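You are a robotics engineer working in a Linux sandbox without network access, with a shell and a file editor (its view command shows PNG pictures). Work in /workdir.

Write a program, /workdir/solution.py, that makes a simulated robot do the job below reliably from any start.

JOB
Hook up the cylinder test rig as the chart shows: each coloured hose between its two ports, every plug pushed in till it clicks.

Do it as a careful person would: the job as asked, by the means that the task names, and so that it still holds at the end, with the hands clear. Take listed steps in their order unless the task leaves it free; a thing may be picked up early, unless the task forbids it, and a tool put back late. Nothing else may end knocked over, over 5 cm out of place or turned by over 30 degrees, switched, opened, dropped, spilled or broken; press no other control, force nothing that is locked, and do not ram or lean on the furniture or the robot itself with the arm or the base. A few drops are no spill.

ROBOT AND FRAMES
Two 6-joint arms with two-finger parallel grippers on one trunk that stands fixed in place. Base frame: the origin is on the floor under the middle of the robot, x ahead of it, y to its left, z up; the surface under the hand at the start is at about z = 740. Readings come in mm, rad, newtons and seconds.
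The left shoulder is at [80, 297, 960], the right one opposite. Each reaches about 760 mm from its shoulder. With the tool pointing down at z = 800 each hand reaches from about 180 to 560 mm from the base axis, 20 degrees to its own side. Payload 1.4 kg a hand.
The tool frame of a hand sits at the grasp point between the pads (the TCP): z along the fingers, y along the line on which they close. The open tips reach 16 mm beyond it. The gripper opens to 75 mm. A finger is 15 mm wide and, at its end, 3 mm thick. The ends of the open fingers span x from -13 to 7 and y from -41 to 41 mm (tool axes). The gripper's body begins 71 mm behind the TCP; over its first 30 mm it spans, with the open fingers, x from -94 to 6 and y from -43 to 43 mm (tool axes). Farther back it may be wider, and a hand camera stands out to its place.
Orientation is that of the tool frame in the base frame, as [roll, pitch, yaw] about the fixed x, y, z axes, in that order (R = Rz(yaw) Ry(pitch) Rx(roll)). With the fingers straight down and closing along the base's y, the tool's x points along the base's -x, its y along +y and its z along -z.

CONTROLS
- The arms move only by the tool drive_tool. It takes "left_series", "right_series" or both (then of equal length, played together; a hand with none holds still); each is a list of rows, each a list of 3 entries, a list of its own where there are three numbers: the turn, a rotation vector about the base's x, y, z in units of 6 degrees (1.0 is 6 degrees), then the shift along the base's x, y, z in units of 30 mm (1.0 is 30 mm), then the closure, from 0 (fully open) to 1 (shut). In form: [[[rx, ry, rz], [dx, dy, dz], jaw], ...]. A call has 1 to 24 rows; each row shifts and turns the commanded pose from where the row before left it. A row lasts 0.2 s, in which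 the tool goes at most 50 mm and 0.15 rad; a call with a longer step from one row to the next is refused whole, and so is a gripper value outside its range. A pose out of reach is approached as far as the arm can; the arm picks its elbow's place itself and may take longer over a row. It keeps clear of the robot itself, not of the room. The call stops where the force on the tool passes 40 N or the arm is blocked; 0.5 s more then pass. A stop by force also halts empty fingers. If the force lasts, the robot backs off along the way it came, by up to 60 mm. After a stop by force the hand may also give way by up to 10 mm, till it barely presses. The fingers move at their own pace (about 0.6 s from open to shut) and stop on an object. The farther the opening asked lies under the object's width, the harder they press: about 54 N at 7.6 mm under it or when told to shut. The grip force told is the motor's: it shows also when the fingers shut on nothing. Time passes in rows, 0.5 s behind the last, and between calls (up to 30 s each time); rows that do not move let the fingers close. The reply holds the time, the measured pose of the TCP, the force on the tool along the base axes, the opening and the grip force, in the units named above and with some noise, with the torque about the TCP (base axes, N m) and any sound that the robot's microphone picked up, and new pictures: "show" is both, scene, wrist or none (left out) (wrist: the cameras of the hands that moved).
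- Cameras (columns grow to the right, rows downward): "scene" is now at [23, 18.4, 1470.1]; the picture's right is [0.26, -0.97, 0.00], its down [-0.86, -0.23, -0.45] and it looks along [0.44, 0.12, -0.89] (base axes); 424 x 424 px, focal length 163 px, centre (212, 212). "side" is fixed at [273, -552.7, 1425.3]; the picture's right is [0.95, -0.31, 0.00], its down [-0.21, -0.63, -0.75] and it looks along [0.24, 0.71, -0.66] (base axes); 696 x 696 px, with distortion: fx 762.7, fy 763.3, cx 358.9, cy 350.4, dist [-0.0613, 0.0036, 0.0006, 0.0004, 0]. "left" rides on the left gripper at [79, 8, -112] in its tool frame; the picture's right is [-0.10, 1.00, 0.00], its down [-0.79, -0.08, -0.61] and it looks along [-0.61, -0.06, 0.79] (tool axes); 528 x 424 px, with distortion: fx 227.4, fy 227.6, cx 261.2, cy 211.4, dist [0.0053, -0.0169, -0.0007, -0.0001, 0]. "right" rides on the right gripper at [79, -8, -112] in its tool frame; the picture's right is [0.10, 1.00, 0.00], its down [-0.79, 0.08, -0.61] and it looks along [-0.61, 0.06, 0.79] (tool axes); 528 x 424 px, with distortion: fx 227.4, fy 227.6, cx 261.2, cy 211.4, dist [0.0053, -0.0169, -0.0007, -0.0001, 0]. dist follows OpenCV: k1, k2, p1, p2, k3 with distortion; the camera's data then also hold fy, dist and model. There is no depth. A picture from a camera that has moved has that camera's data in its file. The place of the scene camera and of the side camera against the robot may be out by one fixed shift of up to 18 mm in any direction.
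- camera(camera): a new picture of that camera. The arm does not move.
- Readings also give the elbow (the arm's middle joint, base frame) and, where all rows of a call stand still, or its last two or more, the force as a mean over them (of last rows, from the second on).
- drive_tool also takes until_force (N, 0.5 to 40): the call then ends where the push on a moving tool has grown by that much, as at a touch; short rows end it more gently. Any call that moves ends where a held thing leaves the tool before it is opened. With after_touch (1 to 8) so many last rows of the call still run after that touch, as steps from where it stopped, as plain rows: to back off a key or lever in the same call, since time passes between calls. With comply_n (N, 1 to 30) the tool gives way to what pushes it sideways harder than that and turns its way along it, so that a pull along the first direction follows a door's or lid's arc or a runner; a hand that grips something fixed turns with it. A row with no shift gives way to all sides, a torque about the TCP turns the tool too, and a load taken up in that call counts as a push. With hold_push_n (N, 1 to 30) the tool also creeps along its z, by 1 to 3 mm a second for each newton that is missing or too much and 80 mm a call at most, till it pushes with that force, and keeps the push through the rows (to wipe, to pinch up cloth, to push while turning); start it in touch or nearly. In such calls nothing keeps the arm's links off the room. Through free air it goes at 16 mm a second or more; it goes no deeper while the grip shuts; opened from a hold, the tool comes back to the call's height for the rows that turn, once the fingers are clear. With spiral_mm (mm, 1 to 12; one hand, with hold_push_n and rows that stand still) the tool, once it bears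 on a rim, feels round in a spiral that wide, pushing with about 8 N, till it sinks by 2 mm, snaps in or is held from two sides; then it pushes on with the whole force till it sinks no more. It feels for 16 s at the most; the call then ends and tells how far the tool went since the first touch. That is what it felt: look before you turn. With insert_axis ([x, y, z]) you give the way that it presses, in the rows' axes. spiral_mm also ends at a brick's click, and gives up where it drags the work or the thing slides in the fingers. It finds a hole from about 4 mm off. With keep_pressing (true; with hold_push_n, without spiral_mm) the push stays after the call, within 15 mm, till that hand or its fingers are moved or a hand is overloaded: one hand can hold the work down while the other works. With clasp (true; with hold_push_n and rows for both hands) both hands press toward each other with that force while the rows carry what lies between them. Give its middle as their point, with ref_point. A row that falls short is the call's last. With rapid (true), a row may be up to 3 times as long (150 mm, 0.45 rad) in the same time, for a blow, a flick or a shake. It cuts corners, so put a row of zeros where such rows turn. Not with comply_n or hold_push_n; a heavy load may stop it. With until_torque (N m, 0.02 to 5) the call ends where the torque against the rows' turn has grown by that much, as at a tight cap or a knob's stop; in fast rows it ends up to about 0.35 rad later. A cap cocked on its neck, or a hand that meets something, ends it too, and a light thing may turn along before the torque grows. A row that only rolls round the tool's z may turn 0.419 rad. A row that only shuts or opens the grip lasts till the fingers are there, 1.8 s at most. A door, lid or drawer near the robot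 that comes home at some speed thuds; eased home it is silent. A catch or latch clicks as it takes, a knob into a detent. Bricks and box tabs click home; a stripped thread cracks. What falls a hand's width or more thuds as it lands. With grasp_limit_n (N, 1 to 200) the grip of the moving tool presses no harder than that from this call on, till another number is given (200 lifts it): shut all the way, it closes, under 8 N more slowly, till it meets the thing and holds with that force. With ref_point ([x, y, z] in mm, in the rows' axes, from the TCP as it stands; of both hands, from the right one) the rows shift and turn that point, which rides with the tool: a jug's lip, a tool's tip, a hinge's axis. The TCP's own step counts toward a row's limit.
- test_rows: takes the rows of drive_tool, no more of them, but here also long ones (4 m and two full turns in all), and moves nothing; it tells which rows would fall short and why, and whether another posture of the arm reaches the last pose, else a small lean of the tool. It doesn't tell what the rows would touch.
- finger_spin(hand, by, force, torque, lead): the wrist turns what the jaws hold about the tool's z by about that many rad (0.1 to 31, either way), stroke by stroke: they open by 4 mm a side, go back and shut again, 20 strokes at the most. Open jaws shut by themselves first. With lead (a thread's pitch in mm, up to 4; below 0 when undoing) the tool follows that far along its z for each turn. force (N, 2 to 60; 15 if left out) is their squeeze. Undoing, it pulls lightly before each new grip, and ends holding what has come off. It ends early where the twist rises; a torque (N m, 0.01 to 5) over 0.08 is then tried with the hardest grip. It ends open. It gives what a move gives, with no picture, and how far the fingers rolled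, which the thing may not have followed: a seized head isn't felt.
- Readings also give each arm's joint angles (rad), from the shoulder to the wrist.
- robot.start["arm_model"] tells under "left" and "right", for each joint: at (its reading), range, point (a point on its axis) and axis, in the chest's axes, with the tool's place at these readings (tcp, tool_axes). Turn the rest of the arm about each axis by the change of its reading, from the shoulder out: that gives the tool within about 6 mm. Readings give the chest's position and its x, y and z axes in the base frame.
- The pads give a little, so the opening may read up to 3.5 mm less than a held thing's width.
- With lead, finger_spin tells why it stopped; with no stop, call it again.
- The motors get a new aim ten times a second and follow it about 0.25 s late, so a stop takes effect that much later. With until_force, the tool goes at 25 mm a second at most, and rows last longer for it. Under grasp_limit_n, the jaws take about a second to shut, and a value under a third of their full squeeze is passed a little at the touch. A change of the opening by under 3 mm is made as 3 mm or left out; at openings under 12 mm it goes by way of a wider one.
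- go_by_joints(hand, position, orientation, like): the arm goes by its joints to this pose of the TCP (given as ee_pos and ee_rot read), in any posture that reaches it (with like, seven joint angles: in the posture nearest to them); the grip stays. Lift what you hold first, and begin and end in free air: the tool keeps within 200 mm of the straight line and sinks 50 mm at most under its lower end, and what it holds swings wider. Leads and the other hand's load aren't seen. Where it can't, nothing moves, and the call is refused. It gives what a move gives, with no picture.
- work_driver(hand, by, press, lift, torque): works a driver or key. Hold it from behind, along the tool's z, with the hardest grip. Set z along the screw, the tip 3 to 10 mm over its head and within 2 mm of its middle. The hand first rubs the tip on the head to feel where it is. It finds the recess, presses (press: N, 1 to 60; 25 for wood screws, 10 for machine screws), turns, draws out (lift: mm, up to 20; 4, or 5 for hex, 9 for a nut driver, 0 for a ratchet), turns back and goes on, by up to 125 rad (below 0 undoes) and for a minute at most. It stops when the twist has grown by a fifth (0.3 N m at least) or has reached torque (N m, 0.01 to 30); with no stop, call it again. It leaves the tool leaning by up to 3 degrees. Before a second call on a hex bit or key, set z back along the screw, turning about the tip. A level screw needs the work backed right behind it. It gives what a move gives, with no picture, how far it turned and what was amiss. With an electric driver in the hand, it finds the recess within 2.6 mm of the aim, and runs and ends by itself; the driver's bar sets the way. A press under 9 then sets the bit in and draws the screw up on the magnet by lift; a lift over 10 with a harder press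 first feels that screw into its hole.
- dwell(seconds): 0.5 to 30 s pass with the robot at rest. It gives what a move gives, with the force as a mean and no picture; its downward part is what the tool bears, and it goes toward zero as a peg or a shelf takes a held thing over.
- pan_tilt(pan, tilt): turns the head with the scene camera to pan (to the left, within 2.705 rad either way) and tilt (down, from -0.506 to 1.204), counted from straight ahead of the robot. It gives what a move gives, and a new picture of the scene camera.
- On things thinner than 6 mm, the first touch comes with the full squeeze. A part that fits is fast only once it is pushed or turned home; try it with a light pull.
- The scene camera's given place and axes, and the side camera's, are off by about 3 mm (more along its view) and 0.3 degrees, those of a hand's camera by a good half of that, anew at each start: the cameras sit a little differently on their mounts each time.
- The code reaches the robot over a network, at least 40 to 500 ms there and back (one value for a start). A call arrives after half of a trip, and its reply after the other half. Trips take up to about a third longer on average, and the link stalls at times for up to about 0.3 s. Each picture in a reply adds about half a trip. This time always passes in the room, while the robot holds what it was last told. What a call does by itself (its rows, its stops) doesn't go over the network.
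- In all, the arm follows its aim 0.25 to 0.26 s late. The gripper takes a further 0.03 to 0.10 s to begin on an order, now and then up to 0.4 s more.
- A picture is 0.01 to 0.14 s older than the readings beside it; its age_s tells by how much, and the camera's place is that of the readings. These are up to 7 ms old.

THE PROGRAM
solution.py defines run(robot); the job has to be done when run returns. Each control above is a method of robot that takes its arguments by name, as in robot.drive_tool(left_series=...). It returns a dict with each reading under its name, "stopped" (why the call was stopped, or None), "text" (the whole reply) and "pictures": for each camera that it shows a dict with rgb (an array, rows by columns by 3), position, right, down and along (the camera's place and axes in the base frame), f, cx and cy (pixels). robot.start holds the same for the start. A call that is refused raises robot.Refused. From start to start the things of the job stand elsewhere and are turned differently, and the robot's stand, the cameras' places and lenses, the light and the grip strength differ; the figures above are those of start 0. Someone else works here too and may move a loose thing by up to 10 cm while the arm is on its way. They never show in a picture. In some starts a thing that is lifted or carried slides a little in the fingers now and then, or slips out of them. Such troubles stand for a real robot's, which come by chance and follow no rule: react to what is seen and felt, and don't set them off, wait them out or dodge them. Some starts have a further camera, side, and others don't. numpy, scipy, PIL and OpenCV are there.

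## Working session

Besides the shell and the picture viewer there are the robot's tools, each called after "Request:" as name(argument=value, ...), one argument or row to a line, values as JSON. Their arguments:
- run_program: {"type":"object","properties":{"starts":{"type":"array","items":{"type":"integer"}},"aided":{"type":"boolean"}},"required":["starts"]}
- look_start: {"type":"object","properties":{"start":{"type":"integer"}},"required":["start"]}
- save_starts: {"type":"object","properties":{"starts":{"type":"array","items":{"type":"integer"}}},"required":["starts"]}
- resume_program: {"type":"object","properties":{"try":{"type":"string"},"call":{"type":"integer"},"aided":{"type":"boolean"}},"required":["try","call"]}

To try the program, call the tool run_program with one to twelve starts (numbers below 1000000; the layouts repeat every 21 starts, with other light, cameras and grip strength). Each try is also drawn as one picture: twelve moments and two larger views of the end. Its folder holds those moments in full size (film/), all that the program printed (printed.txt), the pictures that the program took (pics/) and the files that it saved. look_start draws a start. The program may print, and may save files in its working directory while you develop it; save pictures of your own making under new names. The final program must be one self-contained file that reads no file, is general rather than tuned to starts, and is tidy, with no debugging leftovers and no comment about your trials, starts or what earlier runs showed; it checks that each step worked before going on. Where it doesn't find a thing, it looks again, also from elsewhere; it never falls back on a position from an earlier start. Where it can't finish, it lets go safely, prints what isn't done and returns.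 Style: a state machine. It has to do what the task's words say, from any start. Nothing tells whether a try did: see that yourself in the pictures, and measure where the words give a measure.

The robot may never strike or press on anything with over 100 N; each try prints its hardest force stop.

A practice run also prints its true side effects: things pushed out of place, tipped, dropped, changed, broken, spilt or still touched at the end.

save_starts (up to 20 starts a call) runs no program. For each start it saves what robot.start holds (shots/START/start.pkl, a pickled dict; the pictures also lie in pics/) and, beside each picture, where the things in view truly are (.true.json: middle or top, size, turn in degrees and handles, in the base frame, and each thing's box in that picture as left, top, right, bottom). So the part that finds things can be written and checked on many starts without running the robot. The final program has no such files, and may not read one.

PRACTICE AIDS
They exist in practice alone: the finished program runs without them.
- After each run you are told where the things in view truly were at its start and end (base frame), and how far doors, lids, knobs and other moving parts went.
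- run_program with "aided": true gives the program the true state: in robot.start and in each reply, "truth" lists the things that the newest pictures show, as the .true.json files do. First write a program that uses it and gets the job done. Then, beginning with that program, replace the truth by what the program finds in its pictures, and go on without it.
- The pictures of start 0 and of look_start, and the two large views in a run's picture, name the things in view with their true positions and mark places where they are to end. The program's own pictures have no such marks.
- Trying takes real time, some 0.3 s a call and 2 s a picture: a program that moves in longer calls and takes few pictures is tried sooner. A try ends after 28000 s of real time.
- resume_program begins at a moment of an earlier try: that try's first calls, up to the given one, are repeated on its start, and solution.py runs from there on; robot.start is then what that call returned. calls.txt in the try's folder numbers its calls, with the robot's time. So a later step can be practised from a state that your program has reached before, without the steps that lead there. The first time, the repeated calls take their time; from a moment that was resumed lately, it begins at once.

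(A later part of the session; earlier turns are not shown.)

View /workdir/w/v.png

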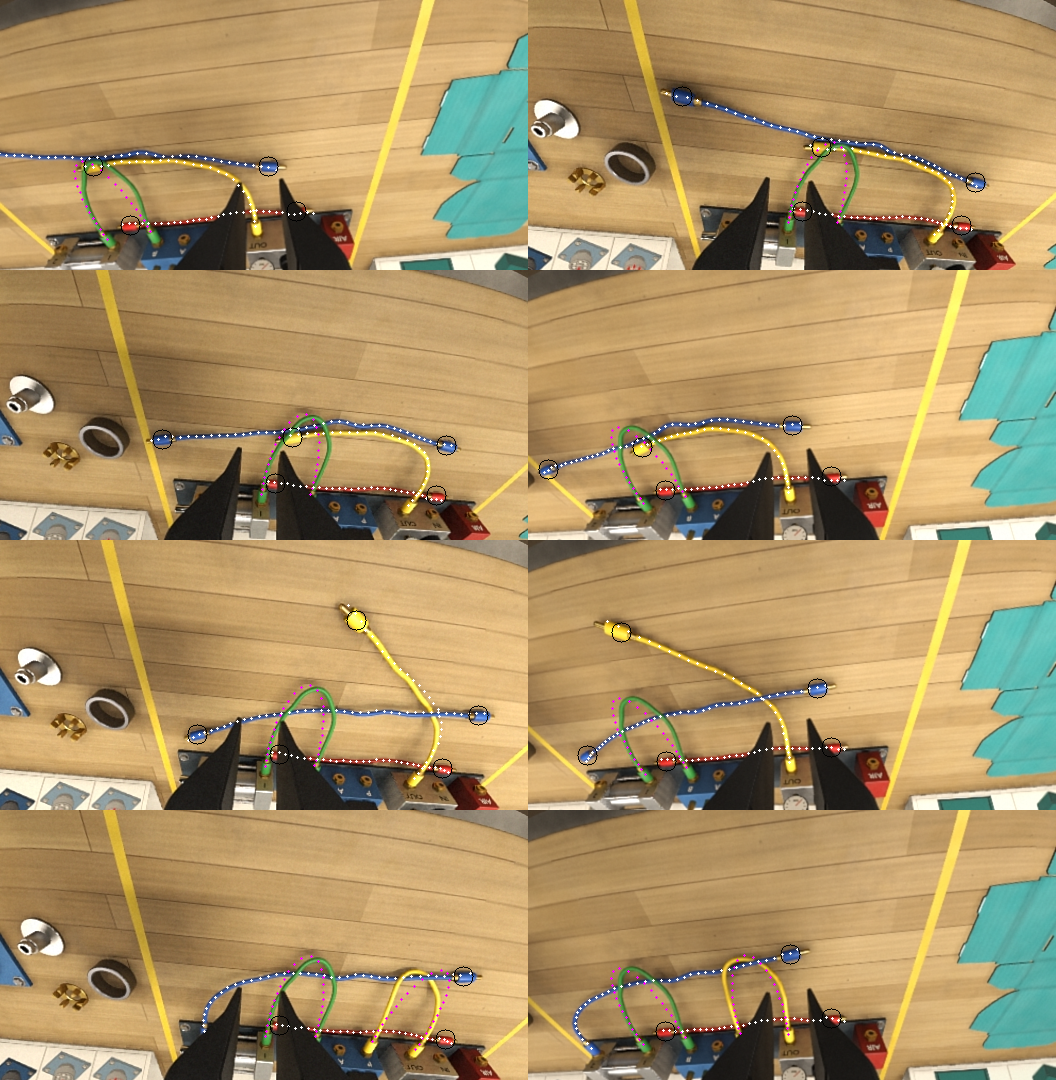

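```bash
cd /workdir/src; wc -l *.py; cat p1_geometry.py p2_rig.py p3_hoses.py
```

```text
    11 build.py
     1 e1.py
    17 e2.py
    28 e3.py
  1562 lib.py
   214 p1_geometry.py
   222 p2_rig.py
   254 p3_hoses.py
   233 p4_arm.py
   250 p5_plan.py
   339 p6_job.py
    50 p7_dev.py
  3181 total
"""Hooks up the cylinder test rig: four hoses, eight plugs, each pushed in till it snaps.

All planning is done in the bench frame, in mm: X points into the rig from the faces of its
blocks, Y to the left from port A, Z up from the table. A hand's pose is (x, y, z, yaw, pitch,
roll): its heading, how far the fingers point ahead, and how far it leans to its right.
"""
import pickle  # dev
from contextlib import suppress
from dataclasses import dataclass
from itertools import combinations, product

import cv2
import numpy as np
from scipy.interpolate import CubicHermiteSpline
from scipy.sparse import coo_matrix
from scipy.sparse.csgraph import dijkstra
from scipy.spatial import cKDTree
from scipy.spatial.transform import Rotation

DEG = np.pi / 180
UP = np.array([0.0, 0.0, 1.0])
LOG = []  # dev


def say(*a):  # dev
    with open('out.txt', 'a') as f, np.printoptions(precision=1, suppress=True, linewidth=200):  # dev
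        print(*a, file=f)  # dev
def deg(p): return np.r_[p[:3], np.array(p[3:]) / DEG]  # dev


class Failed(Exception):
    """A step did not work out."""


# ---------------------------------------------------------------- geometry

def turn(vector):
    """The matrix of a rotation vector."""
    return Rotation.from_rotvec(vector).as_matrix()


def turn_of(matrix):
    """The rotation vector of a matrix."""
    return Rotation.from_matrix(matrix).as_rotvec()


def skew(v):
    return np.array([[0, -v[2], v[1]], [v[2], 0, -v[0]], [-v[1], v[0], 0]])


def norm(v):
    return np.linalg.norm(v, axis=-1)


def wrap(angle):
    return (angle + np.pi) % (2 * np.pi) - np.pi


def heading(yaw):
    return np.stack([np.cos(yaw), np.sin(yaw), 0 * yaw], -1)


def yaw_of(v):
    return np.arctan2(v[..., 1], v[..., 0])


def ramp(x, low, high):
    return np.clip((x - low) / (high - low), 0, 1)


def pose(x, y, z, yaw=0, pitch=30, roll=0):
    """A hand's pose from angles in degrees."""
    return np.array([x, y, z, yaw * DEG, pitch * DEG, roll * DEG])


def raised(hand_pose, by):
    """The pose moved up along the lean of the hand."""
    yaw, roll = hand_pose[3], hand_pose[5]
    return hand_pose + by * np.array([np.sin(roll) * np.sin(yaw), -np.sin(roll) * np.cos(yaw), np.cos(roll), 0, 0, 0])


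def tool_axes(poses):
    """The tool frames of hand poses."""
    angles = np.asarray(poses)[..., [3, 5, 4]] * [1, 1, -1]
    return Rotation.from_euler('ZXY', angles).as_matrix() * [-1, 1, -1]


def pose_of(position, axes):
    yaw, roll, dip = Rotation.from_matrix(axes * [-1, 1, -1]).as_euler('ZXY')
    return np.r_[position, yaw, -dip, roll]


def resample(line, step):
    """Points at equal distances along a polyline."""
    run = np.r_[0, np.cumsum(norm(np.diff(line, axis=0)))]
    at = np.linspace(0, run[-1], max(2, int(run[-1] / step) + 1))
    return np.stack([np.interp(at, run, column) for column in line.T], 1)


def curve(start, start_pace, end, end_pace):
    """Points 3 mm apart on a smooth curve between two places."""
    return resample(CubicHermiteSpline([0, 1], [start, end], [start_pace, end_pace])(np.linspace(0, 1, 80)), 3.0)


def gaps(points, others):
    """How far each point is from the nearest of the others, seen from above."""
    return cKDTree(others[:, :2]).query(points[..., :2])[0]


def flat(points):
    """Places on the table as complex numbers."""
    return points[..., 0] + 1j * points[..., 1]


def unit(way):
    return way / np.abs(way)


def apart(places, others):
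    """The least distance between two sets of places."""
    return np.abs(places[..., :, None] - others[..., None, :]).min((-1, -2))


def sample(image, pixels):
    """The image's values between its pixels."""
    listed = pixels.reshape(-1, 2).astype(np.float32)
    count = len(listed)
    listed = np.vstack([listed, np.zeros((512 - count % 512, 2), np.float32)]).reshape(-1, 512, 2)
    values = cv2.remap(image, listed[..., 0], listed[..., 1], cv2.INTER_LINEAR, borderMode=cv2.BORDER_REPLICATE)
    return values.reshape(-1, *image.shape[2:])[:count].reshape(pixels.shape[:-1] + image.shape[2:])


def peak_offset(values, index):
    """Where between its neighbours the peak of each row lies, in steps."""
    rows = np.arange(len(index))
    before, peak, after = (values[rows, index + k] for k in (-1, 0, 1))
    return np.clip(0.5 * (before - after) / np.minimum(before - 2 * peak + after, -1e-6), -1, 1)


class Lens:
    """A camera's projection with its distortion."""

    def __init__(self, picture):
        self.focal = np.array([picture['f'], picture.get('fy', picture['f'])], float)
        self.centre = np.array([picture['cx'], picture['cy']], float)
        self.dist = np.array(picture.get('dist', [0] * 5), float)

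    def _warp(self, x, y):
        k1, k2, p1, p2, k3 = self.dist
        r2 = np.minimum(x * x + y * y, 3.0)
        gain = 1 + r2 * (k1 + r2 * (k2 + r2 * k3))
        return np.stack([x * gain + 2 * p1 * x * y + p2 * (r2 + 2 * x * x),
                         y * gain + p1 * (r2 + 2 * y * y) + 2 * p2 * x * y], -1)

    def pixels(self, points):
        depth = np.maximum(points[..., 2], 1e-3)
        return self._warp(points[..., 0] / depth, points[..., 1] / depth) * self.focal + self.centre

    def rays(self, pixels):
        warped = (np.asarray(pixels, float) - self.centre) / self.focal
        plain = warped.copy()
        for _ in range(12):
            plain = plain + warped - self._warp(plain[..., 0], plain[..., 1])
        return np.concatenate([plain, np.ones_like(plain[..., :1])], -1)


class Chain:
    """The kinematics of one arm in the base frame, for one posture or many at once."""
    JOINTS = [0, 1, 3, 4, 5, 6]

    def __init__(self, model, chest):
        self.home = np.array(model['at'])[self.JOINTS]
        self.limits = np.array(model['range'])[self.JOINTS]
        self.points = np.array(model['point'])[self.JOINTS] + chest
        self.axes = np.array(model['axis'])[self.JOINTS]
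        self.axes /= norm(self.axes)[:, None]
        self.tcp = np.array(model['tcp']) + chest
        self.tool = Rotation.from_matrix(np.array(model['tool_axes']).T).as_matrix()
        self.length = norm(np.diff(self.points[1:4], axis=0)).sum()

    def forward(self, q):
        """The TCP, the tool's axes, the Jacobian and the points of the joints."""
        frame, shift = np.eye(3), np.zeros(q.shape[:-1] + (3,))
        points, axes = [], []
        for i, (point, axis) in enumerate(zip(self.points, self.axes)):
            points.append(frame @ point + shift)
            axes.append(frame @ axis + 0 * shift)
            angle, k = (q[..., i] - self.home[i])[..., None, None], skew(axis)
            frame = frame @ (np.eye(3) + np.sin(angle) * k + (1 - np.cos(angle)) * (k @ k))
            shift = points[-1] - frame @ point
        tcp, points, axes = frame @ self.tcp + shift, np.stack(points, -2), np.stack(axes, -2)
        jacobian = np.concatenate([np.cross(axes, tcp[..., None, :] - points), axes], -1).swapaxes(-1, -2)
        return tcp, frame @ self.tool, jacobian, points

    def inverse(self, tcp, tool):
        """The posture with the elbow up for these tool poses, and by how much it misses them."""
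        swing = yaw_of(tcp - 150 * tool[..., 2] - 44 * tool[..., 0] - self.points[0])
        yaw = yaw_of(np.cross(tool[..., 1], UP))
        swing_home, yaw_home = yaw_of(self.points[3] - self.points[0]), yaw_of(np.cross(self.tool[:, 1], UP))
        q = np.zeros(tcp.shape[:-1] + (6,)) + [0, 0.7, 1.6, 0.6, 1.57, 0]
        q[..., 0] = self.home[0] + (swing - swing_home) * np.sign(self.axes[0, 2])
        q[..., 5] = self.home[5] + (wrap(yaw - swing) - yaw_home + swing_home) * np.sign(self.axes[5, 2])
        scale = np.array([1, 1, 1, 200, 200, 200])
        for _ in range(20):
            at, axes, jacobian, _ = self.forward(q)
            miss = np.concatenate([tcp - at, turn_of(tool @ axes.swapaxes(-1, -2))], -1) * scale
            if np.abs(miss).max() < 0.02:
                break
            jacobian = jacobian * scale[:, None]
            across = jacobian.swapaxes(-1, -2)
            step = np.linalg.solve(across @ jacobian + 25 * np.eye(6), across @ miss[..., None])[..., 0]
            q = q + step / np.maximum(1, 2 * np.abs(step).max(-1, keepdims=True))
        return q, norm(miss)


# ---------------------------------------------------------------- the rig, and a camera's place before it

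PORT_Y = {'AIR': 263.0, 'IN': 183.0, 'OUT': 128.0, 'P': 48.0, 'A': 0.0, 'B': -48.0, '1': -128.0, '2': -228.0}
PORT_X, PORT_Z = -11.2, 40.0
PORTS = {name: np.array([PORT_X, y, PORT_Z]) for name, y in PORT_Y.items()}
PORT_ROW = np.array(list(PORTS.values()))
BLOCKS = np.array([[[-6.5, -282, 0], [83, 299.5, 6]],       # plate
                   [[0, 244, 6], [44, 282.5, 72]],          # supply
                   [[0, 108.5, 6], [50, 202.5, 72]],        # regulator
                   [[0, -69.5, 6], [40.5, 69.5, 72]],       # valve
                   [[0, -142, 6], [56, -114, 72]],          # the cylinder's two ends
                   [[0, -242, 6], [56, -214, 72]]])
ROUND_PARTS = np.array([[[4, -215, 12], [52, -141, 68]],    # barrel
                        [[5, 112, 73], [45, 195, 120]],     # gauge and knob
                        [[3, 12, 73], [38, 66, 96]]])       # solenoid


class View:
    """A hand camera's picture, with the camera's place and axes in the bench frame."""

    def __init__(self, rgb, lens, place, axes, free):
        self.rgb, self.lens, self.place, self.axes = rgb.astype(np.float32), lens, place, axes
        self.soft = cv2.GaussianBlur(np.sqrt(self.rgb + 4) / 4, (0, 0), 0.6)
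        self.free = free    # 1 where the hand itself hides nothing
        self.colours = colour_maps(self.rgb)

    def pixels(self, points):
        return self.lens.pixels((points - self.place) @ self.axes)

    def rays(self, pixels):
        return self.lens.rays(pixels) @ self.axes.T

    def shows(self, points):
        """1 for points that are in the picture and not behind the hand."""
        local = (points - self.place) @ self.axes
        ahead = (local[..., 2] > 30) & (np.abs(local[..., :2]).max(-1) < 1.35 * local[..., 2])
        return ahead * sample(self.free, self.lens.pixels(local))


def rig_edges(eye):
    """Points on the edges of the rig's blocks that are seen from this place, and their directions."""
    points, directions = [], []
    for box in BLOCKS:
        for a in range(3):
            i, j = (a + 1) % 3, (a + 2) % 3
            for end_i, end_j in ((0, 0), (0, 1), (1, 0), (1, 1)):
                low, high = sorted([(eye[i] - box[end_i, i]) * (2 * end_i - 1),
                                    (eye[j] - box[end_j, j]) * (2 * end_j - 1)])
                if high < 8 or -4 < low < 25:
                    continue
                along = np.arange(box[0, a] + 3, box[1, a] - 2.9, 10 if box[1, a] - box[0, a] > 300 else 5)
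                edge = np.zeros((len(along), 3))
                edge[:, a], edge[:, i], edge[:, j] = along, box[end_i, i], box[end_j, j]
                points.append(edge)
                directions.append(np.tile(np.eye(3)[a], (len(along), 1)))
    points, directions = np.vstack(points), np.vstack(directions)
    sight = np.where(np.abs(eye - points) < 1e-6, 1e-6, eye - points)
    seen = np.ones(len(points), bool)
    for box in np.vstack([BLOCKS, ROUND_PARTS]):
        t0, t1 = (box[0] + 0.5 - points) / sight, (box[1] - 0.5 - points) / sight
        seen &= np.maximum(np.minimum(t0, t1).max(1), 0) >= np.maximum(t0, t1).min(1)
    return points[seen], directions[seen]


def edge_normals(view, points, directions):
    pixels = view.pixels(points)
    along = view.pixels(points + directions) - pixels
    return pixels, along[:, ::-1] * [1, -1] / (norm(along)[:, None] + 1e-9), norm(along)


def find_rig_edges(view, reach):
    """Edge points of the rig, the pixels at which they are found, and the edges' normals there."""
    points, directions = rig_edges(view.place)
    pixels, normals, lengths = edge_normals(view, points, directions)
    steps = np.arange(-reach - 1, reach + 1.01, 0.5)
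    across = pixels[:, None] + steps[:, None] * normals[:, None]
    profile = sum(sample(view.soft, across + k * normals[:, None, ::-1] * [1, -1]) for k in (-1.5, 0, 1.5)) / 3
    contrast, steps = norm(profile[:, 4:] - profile[:, :-4]), steps[2:-2]
    best = (contrast * np.exp(-0.5 * (steps / reach) ** 2)).argmax(1)
    inner = np.clip(best, 1, len(steps) - 2)
    found = pixels + (steps[inner] + 0.5 * peak_offset(contrast, inner))[:, None] * normals
    good = ((best == inner) & (contrast[np.arange(len(best)), inner] > 0.12) & (lengths > 0.15)
            & (view.shows(points) > 0.99) & (sample(view.free, found) > 0.99))
    return points[good], found[good], normals[good]


def circle(count):
    angles = np.arange(count) * 2 * np.pi / count
    return np.c_[np.cos(angles), np.sin(angles)]


def find_port(view, port, reach):
    """The pixel of the middle of a port's hole, if it shows within reach (mm) of where it is expected."""
    if not view.shows(port):
        return None
    cell, rim = 0.5, 16
    grid = np.arange(-int(reach / cell) - rim, int(reach / cell) + rim + 1) * cell
    pixels = view.pixels(port + np.stack(np.broadcast_arrays(0, grid[None, :], grid[:, None]), -1))
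    patch = sample(view.rgb, pixels) + 12
    brass = cv2.GaussianBlur(2 * np.log(patch[..., 0]) - np.log(patch[..., 2]), (0, 0), 1.0)
    ring = [np.roll(brass, shift, (0, 1)) for shift in np.round(circle(12) * 5.3 / cell).astype(int)]
    score = (np.sort(ring, 0)[:4].mean(0) - cv2.GaussianBlur(brass, (0, 0), 2.0))[rim:-rim, rim:-rim]
    if score.max() < 0.3:
        return None
    middle = np.array(np.unravel_index(score.argmax(), score.shape))[::-1] + float(rim)
    spokes, radii = circle(24), np.arange(1.5, 5.6, 0.25) / cell
    shine, model = 1.5 * patch[..., 0] - 0.5 * patch[..., 2], np.c_[spokes, np.ones(24)]
    for _ in range(3):
        profile, dark = sample(shine, middle + radii[:, None] * spokes[:, None]), sample(shine, middle + 1.5 * spokes).mean()
        rise = profile[:, -5:].max(1) - dark
        edge = radii[-1] - np.clip((profile - dark) / np.maximum(rise, 1)[:, None], 0, 1).sum(1) * (radii[1] - radii[0])
        weights = (rise > 10) * 1.0
        for _ in range(3):
            fit = np.linalg.lstsq(model * weights[:, None], edge * weights, rcond=None)[0]
            weights = (rise > 10) / (1 + ((model @ fit - edge) * cell / 0.3) ** 2)
        middle += np.clip(fit[:2], -3, 3)
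    hidden = sample(sample(view.free, pixels), middle + spokes * 3.5 / cell).min() < 0.5
    if hidden or not 2.4 < fit[2] * cell < 4.4 or weights.sum() < 14:
        return None
    return sample(pixels.astype(np.float32), middle).astype(float)


def track_rig(view, certainty, stages):
< truncated lines 353-440 >
...pixels - 1.2 * normals))
            shown = view.shows(edges[0]) > 0.99
            likely = np.exp(-0.5 * ((view.place[2] - height) / 35) ** 2)
            tilts.append((likely * np.minimum(contrast, 0.7)[shown].sum() / (shown.sum() + 20), view.place, view.axes))
        _, view.place, view.axes = max(tilts, key=lambda tilt: tilt[0])
        _, edges, ports = track_rig(view, loose, ((3, 3), (2, 2)))
        if ports >= 4 and abs(view.place[2] - height) < 30:
            fits.append((edges + 25 * ports, view.place, view.axes))
    score, view.place, view.axes = max(fits, key=lambda fit: fit[0])
    say('   rig', [int(fit[0]) for fit in fits])  # dev
    return score > 380


# ---------------------------------------------------------------- hoses and plugs in the pictures

HOSE_RADIUS, SLEEVE_RADIUS, SLEEVE_HALF, TIP = 3.0, 7.5, 11.0, 25.0    # TIP: from the middle of the sleeve
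SEATED_X = PORT_X - SLEEVE_HALF
TAPE_Y = (320.0, -308.0)    # the yellow lines that bound the work place
CELL = 2.0
TABLE = np.stack(np.meshgrid(np.arange(-370, 5, CELL), np.arange(-430, 430, CELL), [3.5], indexing='ij'), -1)[:, :, 0]


def colour_maps(rgb):
    """For each hose colour, how much each pixel looks like it; the wood of the table sets the white balance."""
    level = np.log(cv2.GaussianBlur(rgb, (0, 0), 0.6) + 4)
    rg, gb = level[..., 0] - level[..., 1], level[..., 1] - level[..., 2]
    wood = (rg > 0.03) & (rg < 0.4) & (gb > 0.2) & (gb < 0.6) & (rgb[..., 0] > 80)
    if wood.sum() > 5000:
        rg = rg + np.float32(np.clip(0.23 - np.median(rg[wood]), -0.1, 0.2))
        gb = gb + np.float32(np.clip(0.40 - np.median(gb[wood]), -0.15, 0.15))
    lit = ramp(rgb.max(2), 12, 24)
    return {'red': lit * ramp(rg, 0.5, 0.8) * ramp(gb, 0.9, 0.7),
            'yellow': lit * ramp(rg, -0.1, 0.0) * ramp(gb, 0.58, 0.85) * ramp(rg - 0.12 * gb, 0.27, 0.19),
            'green': lit * ramp(rg, 0.05, -0.3) * ramp(gb, 0.22, 0.35),
            'blue': lit * ramp(gb, 0.1, -0.2) * ramp(gb - 0.7 * rg, -0.07, -0.15)}


def top_view(views, colour, surface):
    """A colour map of a surface as from above, each place taken mostly from the view that shows it best."""
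    weights = [view.shows(surface) * (300 / norm(surface - view.place)) ** 12 for view in views]
    seen = sum(weight * sample(view.colours[colour], view.pixels(surface)) for weight, view in zip(weights, views))
    is_tape = (np.abs(surface[..., 1:2] - TAPE_Y).min(-1) < 13) & (colour == 'yellow')
    return np.float32(seen / (sum(weights) + 1e-9) * ~is_tape)


def trace(colour_map, surface):
    """The longest line of colour in a top view, bridging short gaps, or None."""
    colour = cv2.GaussianBlur(colour_map, (0, 0), 1.0)
    cost = (1 + 0.3 * ramp(colour, 1.0, 0.4) + 6 * ramp(colour, 0.3, 0.1)).ravel()
    cells, places = np.arange(colour.size).reshape(colour.shape), TABLE.reshape(-1, 3)
    inner = cells[2:-2, 2:-2].ravel()
    steps = [a * cells.shape[1] + b for a, b in ((0, 1), (1, 0), (1, 1), (1, -1), (1, 2), (2, 1), (1, -2), (2, -1))]
    starts, ends = np.tile(inner, len(steps)), np.concatenate([inner + step for step in steps])
    graph = coo_matrix((norm(places[starts] - places[ends]) * (cost[starts] + cost[ends]) / 2, (starts, ends)),
                       (colour.size, colour.size)).tocsr()
    end = ((colour > 0.3) * cv2.GaussianBlur(np.minimum(colour, 0.5), (0, 0), 20)).argmax()
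    for _ in range(2):
        way, previous = dijkstra(graph, directed=False, indices=end, return_predecessors=True)
        end = (5 * norm(places - places[end]) - way).argmax()
    path = [end]
    while previous[path[-1]] >= 0:
        path.append(previous[path[-1]])
    return resample(surface.reshape(-1, 3)[path], 3.0) if len(path) > 25 else None


def spot_on(line, index, reach=4):
    """The point of a line with its direction there: x, y, z, yaw, tilt."""
    near = line[max(index - reach, 0):index + reach + 1]
    return np.r_[near.mean(0), yaw_of(near[-1] - near[0]), 0]


def plug_at_end(line):
    """The middle of the sleeve at the last end of a line, and the way its plug points."""
    yaw = yaw_of(line[-11:].mean(0) - line[-20:-12].mean(0))
    return np.r_[line[-11:].mean(0)[:2] - 2 * heading(yaw)[:2], SLEEVE_RADIUS, yaw, 0]


def find_hose(view, colour, spot):
    """The place of the hose beside this spot, or None."""
    shifts, turns = (a.ravel() for a in np.meshgrid(np.arange(-20, 20.1, 0.5), np.arange(-32, 33, 4) * DEG))
    middles, yaws = spot[:3] + shifts[:, None] * heading(spot[3] + np.pi / 2), spot[3] + turns
    points = (middles[:, None, None] + np.arange(-15, 16, 3)[:, None, None] * heading(yaws)[:, None, None]
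              + np.arange(-4, 4.1)[:, None] * heading(yaws + np.pi / 2)[:, None, None])
    scores = sample(view.colours[colour], view.pixels(points)).mean(1) @ [0.4, 0.7, 0.9, 1, 1, 1, 0.9, 0.7, 0.4] / 7
    best = (scores - (shifts / 60) ** 2).argmax()
    return np.r_[middles[best], yaws[best], 0] if scores[best] > 0.35 else None


def plug_axes(plug):
    return Rotation.from_euler('ZY', [plug[3], -plug[4]]).as_matrix()


def plug_scores(view, colour, middles, yaws):
    """How well level plugs at these places, pointing these ways, explain the picture."""
    ahead, sight = heading(yaws), middles - view.place
    aside, facing = np.cross(ahead, sight), np.abs((ahead * sight).sum(1))
    cap, aside = SLEEVE_RADIUS * facing / norm(aside), aside / norm(aside)[:, None]

    def share(along, across, past_cap, prior=0.0):
        along = np.array(along) + past_cap * np.sign(along) * cap[:, None]
        pixels = view.pixels(middles[:, None] + along[..., None] * ahead[:, None]
                             + np.array(across)[:, None] * aside[:, None])
        free = sample(view.free, pixels)
        return ((sample(view.colours[colour], pixels) * free).sum(1) + prior) / (free.sum(1) + 0.5 + prior)

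    return (0.8 * share([-8, -8, -8, 0, 0, 0, 8, 8, 8], [-5, 0, 5] * 3, 0) + 0.2 * share([-8, 8], [0, 0], 0.7)
            - 0.7 * share([-9, 0, 9] * 2, [-10.5] * 3 + [10.5] * 3, 0)
            - 0.5 * share([15, 15, 15, 21, 27], [-5, 0, 5, 0, 0], 1, 0.3)
            - 0.5 * share([-15, -15, -22, -22], [-7, 7, -7.5, 7.5], 0.7)
            + 0.4 * share([-26, -31, -36, -42], [0] * 4, 0, 0.3))


def find_plug(view, colour, plug, within):
    """The plug that lies on the table near this one, or None."""
    for reach, swing, count in ((within, 40 * DEG, int(within / 1.5) + 1), (3, 10 * DEG, 5)):
        shifts = np.linspace(-reach, reach, count)
        tried = plug[:4] + np.stack(np.meshgrid(shifts, shifts, 0, np.linspace(-swing, swing, 9)), -1).reshape(-1, 4)
        scores = plug_scores(view, colour, tried[:, :3], tried[:, 3])
        plug = np.r_[tried[scores.argmax()], 0]
    plug, quality = fit_plug(view, colour, plug, np.diag(np.array([8, 8, 1.0, 0.2, 0.03]) ** -2))
    say('   plug', colour, deg(plug), 'score %.2f quality %.2f' % (scores.max(), quality))  # dev
    return plug if scores.max() > 0.6 and quality > 0.3 else None


def sleeve_outline(view, plug, count=64):
    """Points on the outline of a sleeve in the plug's own frame, their pixels and the outward normals there."""
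    rims = np.vstack([np.c_[np.full(36, end), SLEEVE_RADIUS * circle(36)] for end in (-SLEEVE_HALF, SLEEVE_HALF)])
    pixels = view.pixels(plug[:3] + rims @ plug_axes(plug).T)
    hull = cv2.convexHull(pixels.astype(np.float32), returnPoints=False).ravel()
    ring = np.c_[rims, pixels][np.r_[hull, hull[0]]]
    run = np.r_[0, np.cumsum(norm(np.diff(ring[:, 3:], axis=0)))]
    before, at, after = (np.stack([np.interp(((np.arange(count) + 0.5) * run[-1] / count + shift) % run[-1], run, column)
                                   for column in ring.T], 1) for shift in (-0.5, 0, 0.5))
    normals = (after - before)[:, [4, 3]] * [1, -1]
    normals *= np.sign(((at[:, 3:] - at[:, 3:].mean(0)) * normals).sum()) / norm(normals)[:, None]
    return at[:, :3], at[:, 3:], normals


def find_sleeve_edges(view, colour, plug, reach):
    """Outline points of a sleeve, the pixels at which its colour ends, and the normals there."""
    points, pixels, normals = sleeve_outline(view, plug)
    steps = np.arange(-reach - 2, reach + 2.01, 0.5)
    across = pixels[:, None] + steps[:, None] * normals[:, None]
    profile, coloured = sample(view.soft, across), sample(view.colours[colour], across)
    contrast, fall, steps = norm(profile[:, 6:-2] - profile[:, 2:-6]), coloured[:, :-8] - coloured[:, 8:], steps[4:-4]
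    best, rows = (contrast * np.clip(fall, 0, 0.6) * np.exp(-0.5 * (steps / reach) ** 2)).argmax(1), np.arange(len(points))
    for _ in range(2):
        best = np.clip(best, 1, len(steps) - 2)
        best = best + np.argmax([contrast[rows, best + k] for k in (-1, 0, 1)], 0) - 1
    best = np.clip(best, 1, len(steps) - 2)
    found = pixels + (steps[best] + 0.5 * peak_offset(contrast, best))[:, None] * normals
    good = (fall[rows, best] > 0.35) & (contrast[rows, best] > 0.1)
    return points[good], found[good], normals[good]


def fit_plug(view, colour, guess, certainty, reaches=(4, 3, 2, 2)):
    """Moves a plug till its sleeve fits the picture; also gives the share of its outline that does."""
    plug = guess.copy()
    for reach in reaches:
        points, pixels, normals = find_sleeve_edges(view, colour, plug, reach)

        def misses(tried):
            return ((view.pixels(tried[:3] + points @ plug_axes(tried).T) - pixels) * normals).sum(1)

        for _ in range(3):
            miss = misses(plug)
            slope = np.stack([(misses(plug + step) - miss) / 0.01 for step in 0.01 * np.eye(5)], 1)
            weights = 1 / (1 + (miss / (0.4 * reach)) ** 2) ** 2
            plug = plug - np.linalg.solve(slope.T @ (slope * weights[:, None]) + certainty,
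                                          slope.T @ (weights * miss) + certainty @ (plug - guess))
    return plug, weights.sum() / 64


@dataclass(eq=False)
class Hose:
    """One hose of the chart, and what is known of it."""
    colour: str
    ports: tuple                # in the order in which they are plugged
    side: int                   # of the arm that plugs it: 1 left, -1 right
    length: float               # between the middles of its sleeves
    slant: float                # from straight out of its first port: friction still holds its free end there
    sliding_slant: float        # the same while that end slides, as it does when the first plug is put in
    line: np.ndarray = None     # from its first plug to its second
    hidden: np.ndarray = None   # the points of its line on which something lies
    plugs: list = None
    seated: int = 0
    failures: int = 0

    def seat(self, which=0):
        """The middle of the sleeve of a plug that is home."""
        return np.array([SEATED_X, PORT_Y[self.ports[which]], PORT_Z])

    def locate(self, views):
        """Finds the hose and its plugs in pictures from above; from a port, it slopes down to the table."""
        slope = (1 + np.cos(np.pi * ramp(norm((TABLE - self.seat())[..., :2]), 0, 260))) / 2
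        surface = TABLE + self.seated * slope[..., None] * (PORT_Z - TABLE[0, 0, 2]) * UP
        colour_map = top_view(views, self.colour, surface)
        line = self.line = trace(colour_map, surface)
        if line is None:
            return
        if np.diff(norm(line[[0, -1]] - self.seat()) if self.seated else -self.side * line[[0, -1], 1]) < 0:
            line = line[::-1]
        self.hidden = line[sample(colour_map, (line - TABLE[0, 0])[:, [1, 0]] / CELL) < 0.3]
        if self.seated:
            line = resample(np.vstack([self.seat(), line[norm(line - self.seat()).argmin() + 8:]]), 3.0)
            missing = self.length + 17 - 3.0 * len(line)
            if missing > 15:    # the robot's platform or a loop hides that end
                line = resample(np.vstack([line, line[-1] + missing * heading(spot_on(line, len(line) - 9, 8)[3])]), 3.0)
        self.line, self.plugs = line, [np.r_[self.seat(), 0, 0]] * self.seated
        for toward in (line[::-1], line)[self.seated:]:
            rough = plug_at_end(toward)
            view = max(views, key=lambda v: v.shows(rough[:3]) / norm(rough[:3] - v.place))
            fitted = find_plug(view, self.colour, rough, 12)
            self.plugs.append(rough if fitted is None else fitted)

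    def found(self):
        """Whether it was seen from end to end."""
        return self.line is not None and self.length - 10 < 3.0 * len(self.line) < self.length + 90

    def covers(self, other):
        return other is not self and len(other.hidden) > 0 and gaps(other.hidden, self.line).min() < 4

    def track(self):
        """Its places on the table: the first plug's tip and sleeve, the hose, the second plug's sleeve and tip."""
        first, second = (flat(plug) + np.exp(1j * plug[3]) * np.array([TIP, 0]) for plug in self.plugs)
        return np.r_[first, flat(self.line[np.linspace(12, len(self.line) - 13, 26).astype(int)]), second[::-1]]

    def slant_of(self, way):
        return np.angle(-way) * self.side

    def landing(self, slant):
        """Where its second plug lies, and the way it points, when the first is home and it is bent to this slant."""
        way = -np.exp(1j * self.side * slant)
        return flat(self.seat()) + (self.length * (1 - slant ** 2 / 10) - 5) * way, -np.exp(1.55j * self.side * slant)

    def arch(self, slant):
        """Its line from its first port to where its second plug lies at this slant."""
        place, way = self.landing(slant)
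        return curve(self.seat(), [-1.1 * self.length, 0, -20], [place.real, place.imag, SLEEVE_RADIUS],
                     0.9 * self.length * heading(np.angle(way)) - 20 * UP)

    def loop(self):
        """Its line when both plugs are home."""
        pace = 2 * np.sqrt(self.length ** 2 - norm(self.seat(0) - self.seat(1)) ** 2) - 30
        return curve(self.seat(0), [-pace, 0, -40], self.seat(1), [pace, 0, 40])

    def balls(self):
        """Points along the hose with its radius there, which is more where it is not known well."""
        if self.seated == 2:
            return np.c_[self.line, 8 + 12 * ramp(self.line[:, 0], -50, -140)]
        inner = self.line[9 * (1 - self.seated):-9]
        balls = [np.c_[inner, HOSE_RADIUS + 7 * ramp(inner[:, 2], 4, 15)]]
        for plug in self.plugs:
            along = np.arange(-18, 23, 2.5)
            radii = np.where(np.abs(along) < 7, SLEEVE_RADIUS, np.where(np.abs(along) < 10, 6, HOSE_RADIUS))
            balls.append(np.c_[plug[:3] + along[:, None] * heading(plug[3]), radii])
        return np.vstack(balls)


def chart():
    """The hoses as the chart shows them, in the order in which they are plugged."""
    return [Hose('green', ('1', 'B'), -1, 308, 47 * DEG, 34 * DEG),
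            Hose('yellow', ('OUT', 'P'), 1, 308, 47 * DEG, 34 * DEG),
            Hose('blue', ('2', 'A'), -1, 438, 70 * DEG, 66 * DEG),
            Hose('red', ('AIR', 'IN'), 1, 308, 47 * DEG, 34 * DEG)]
```

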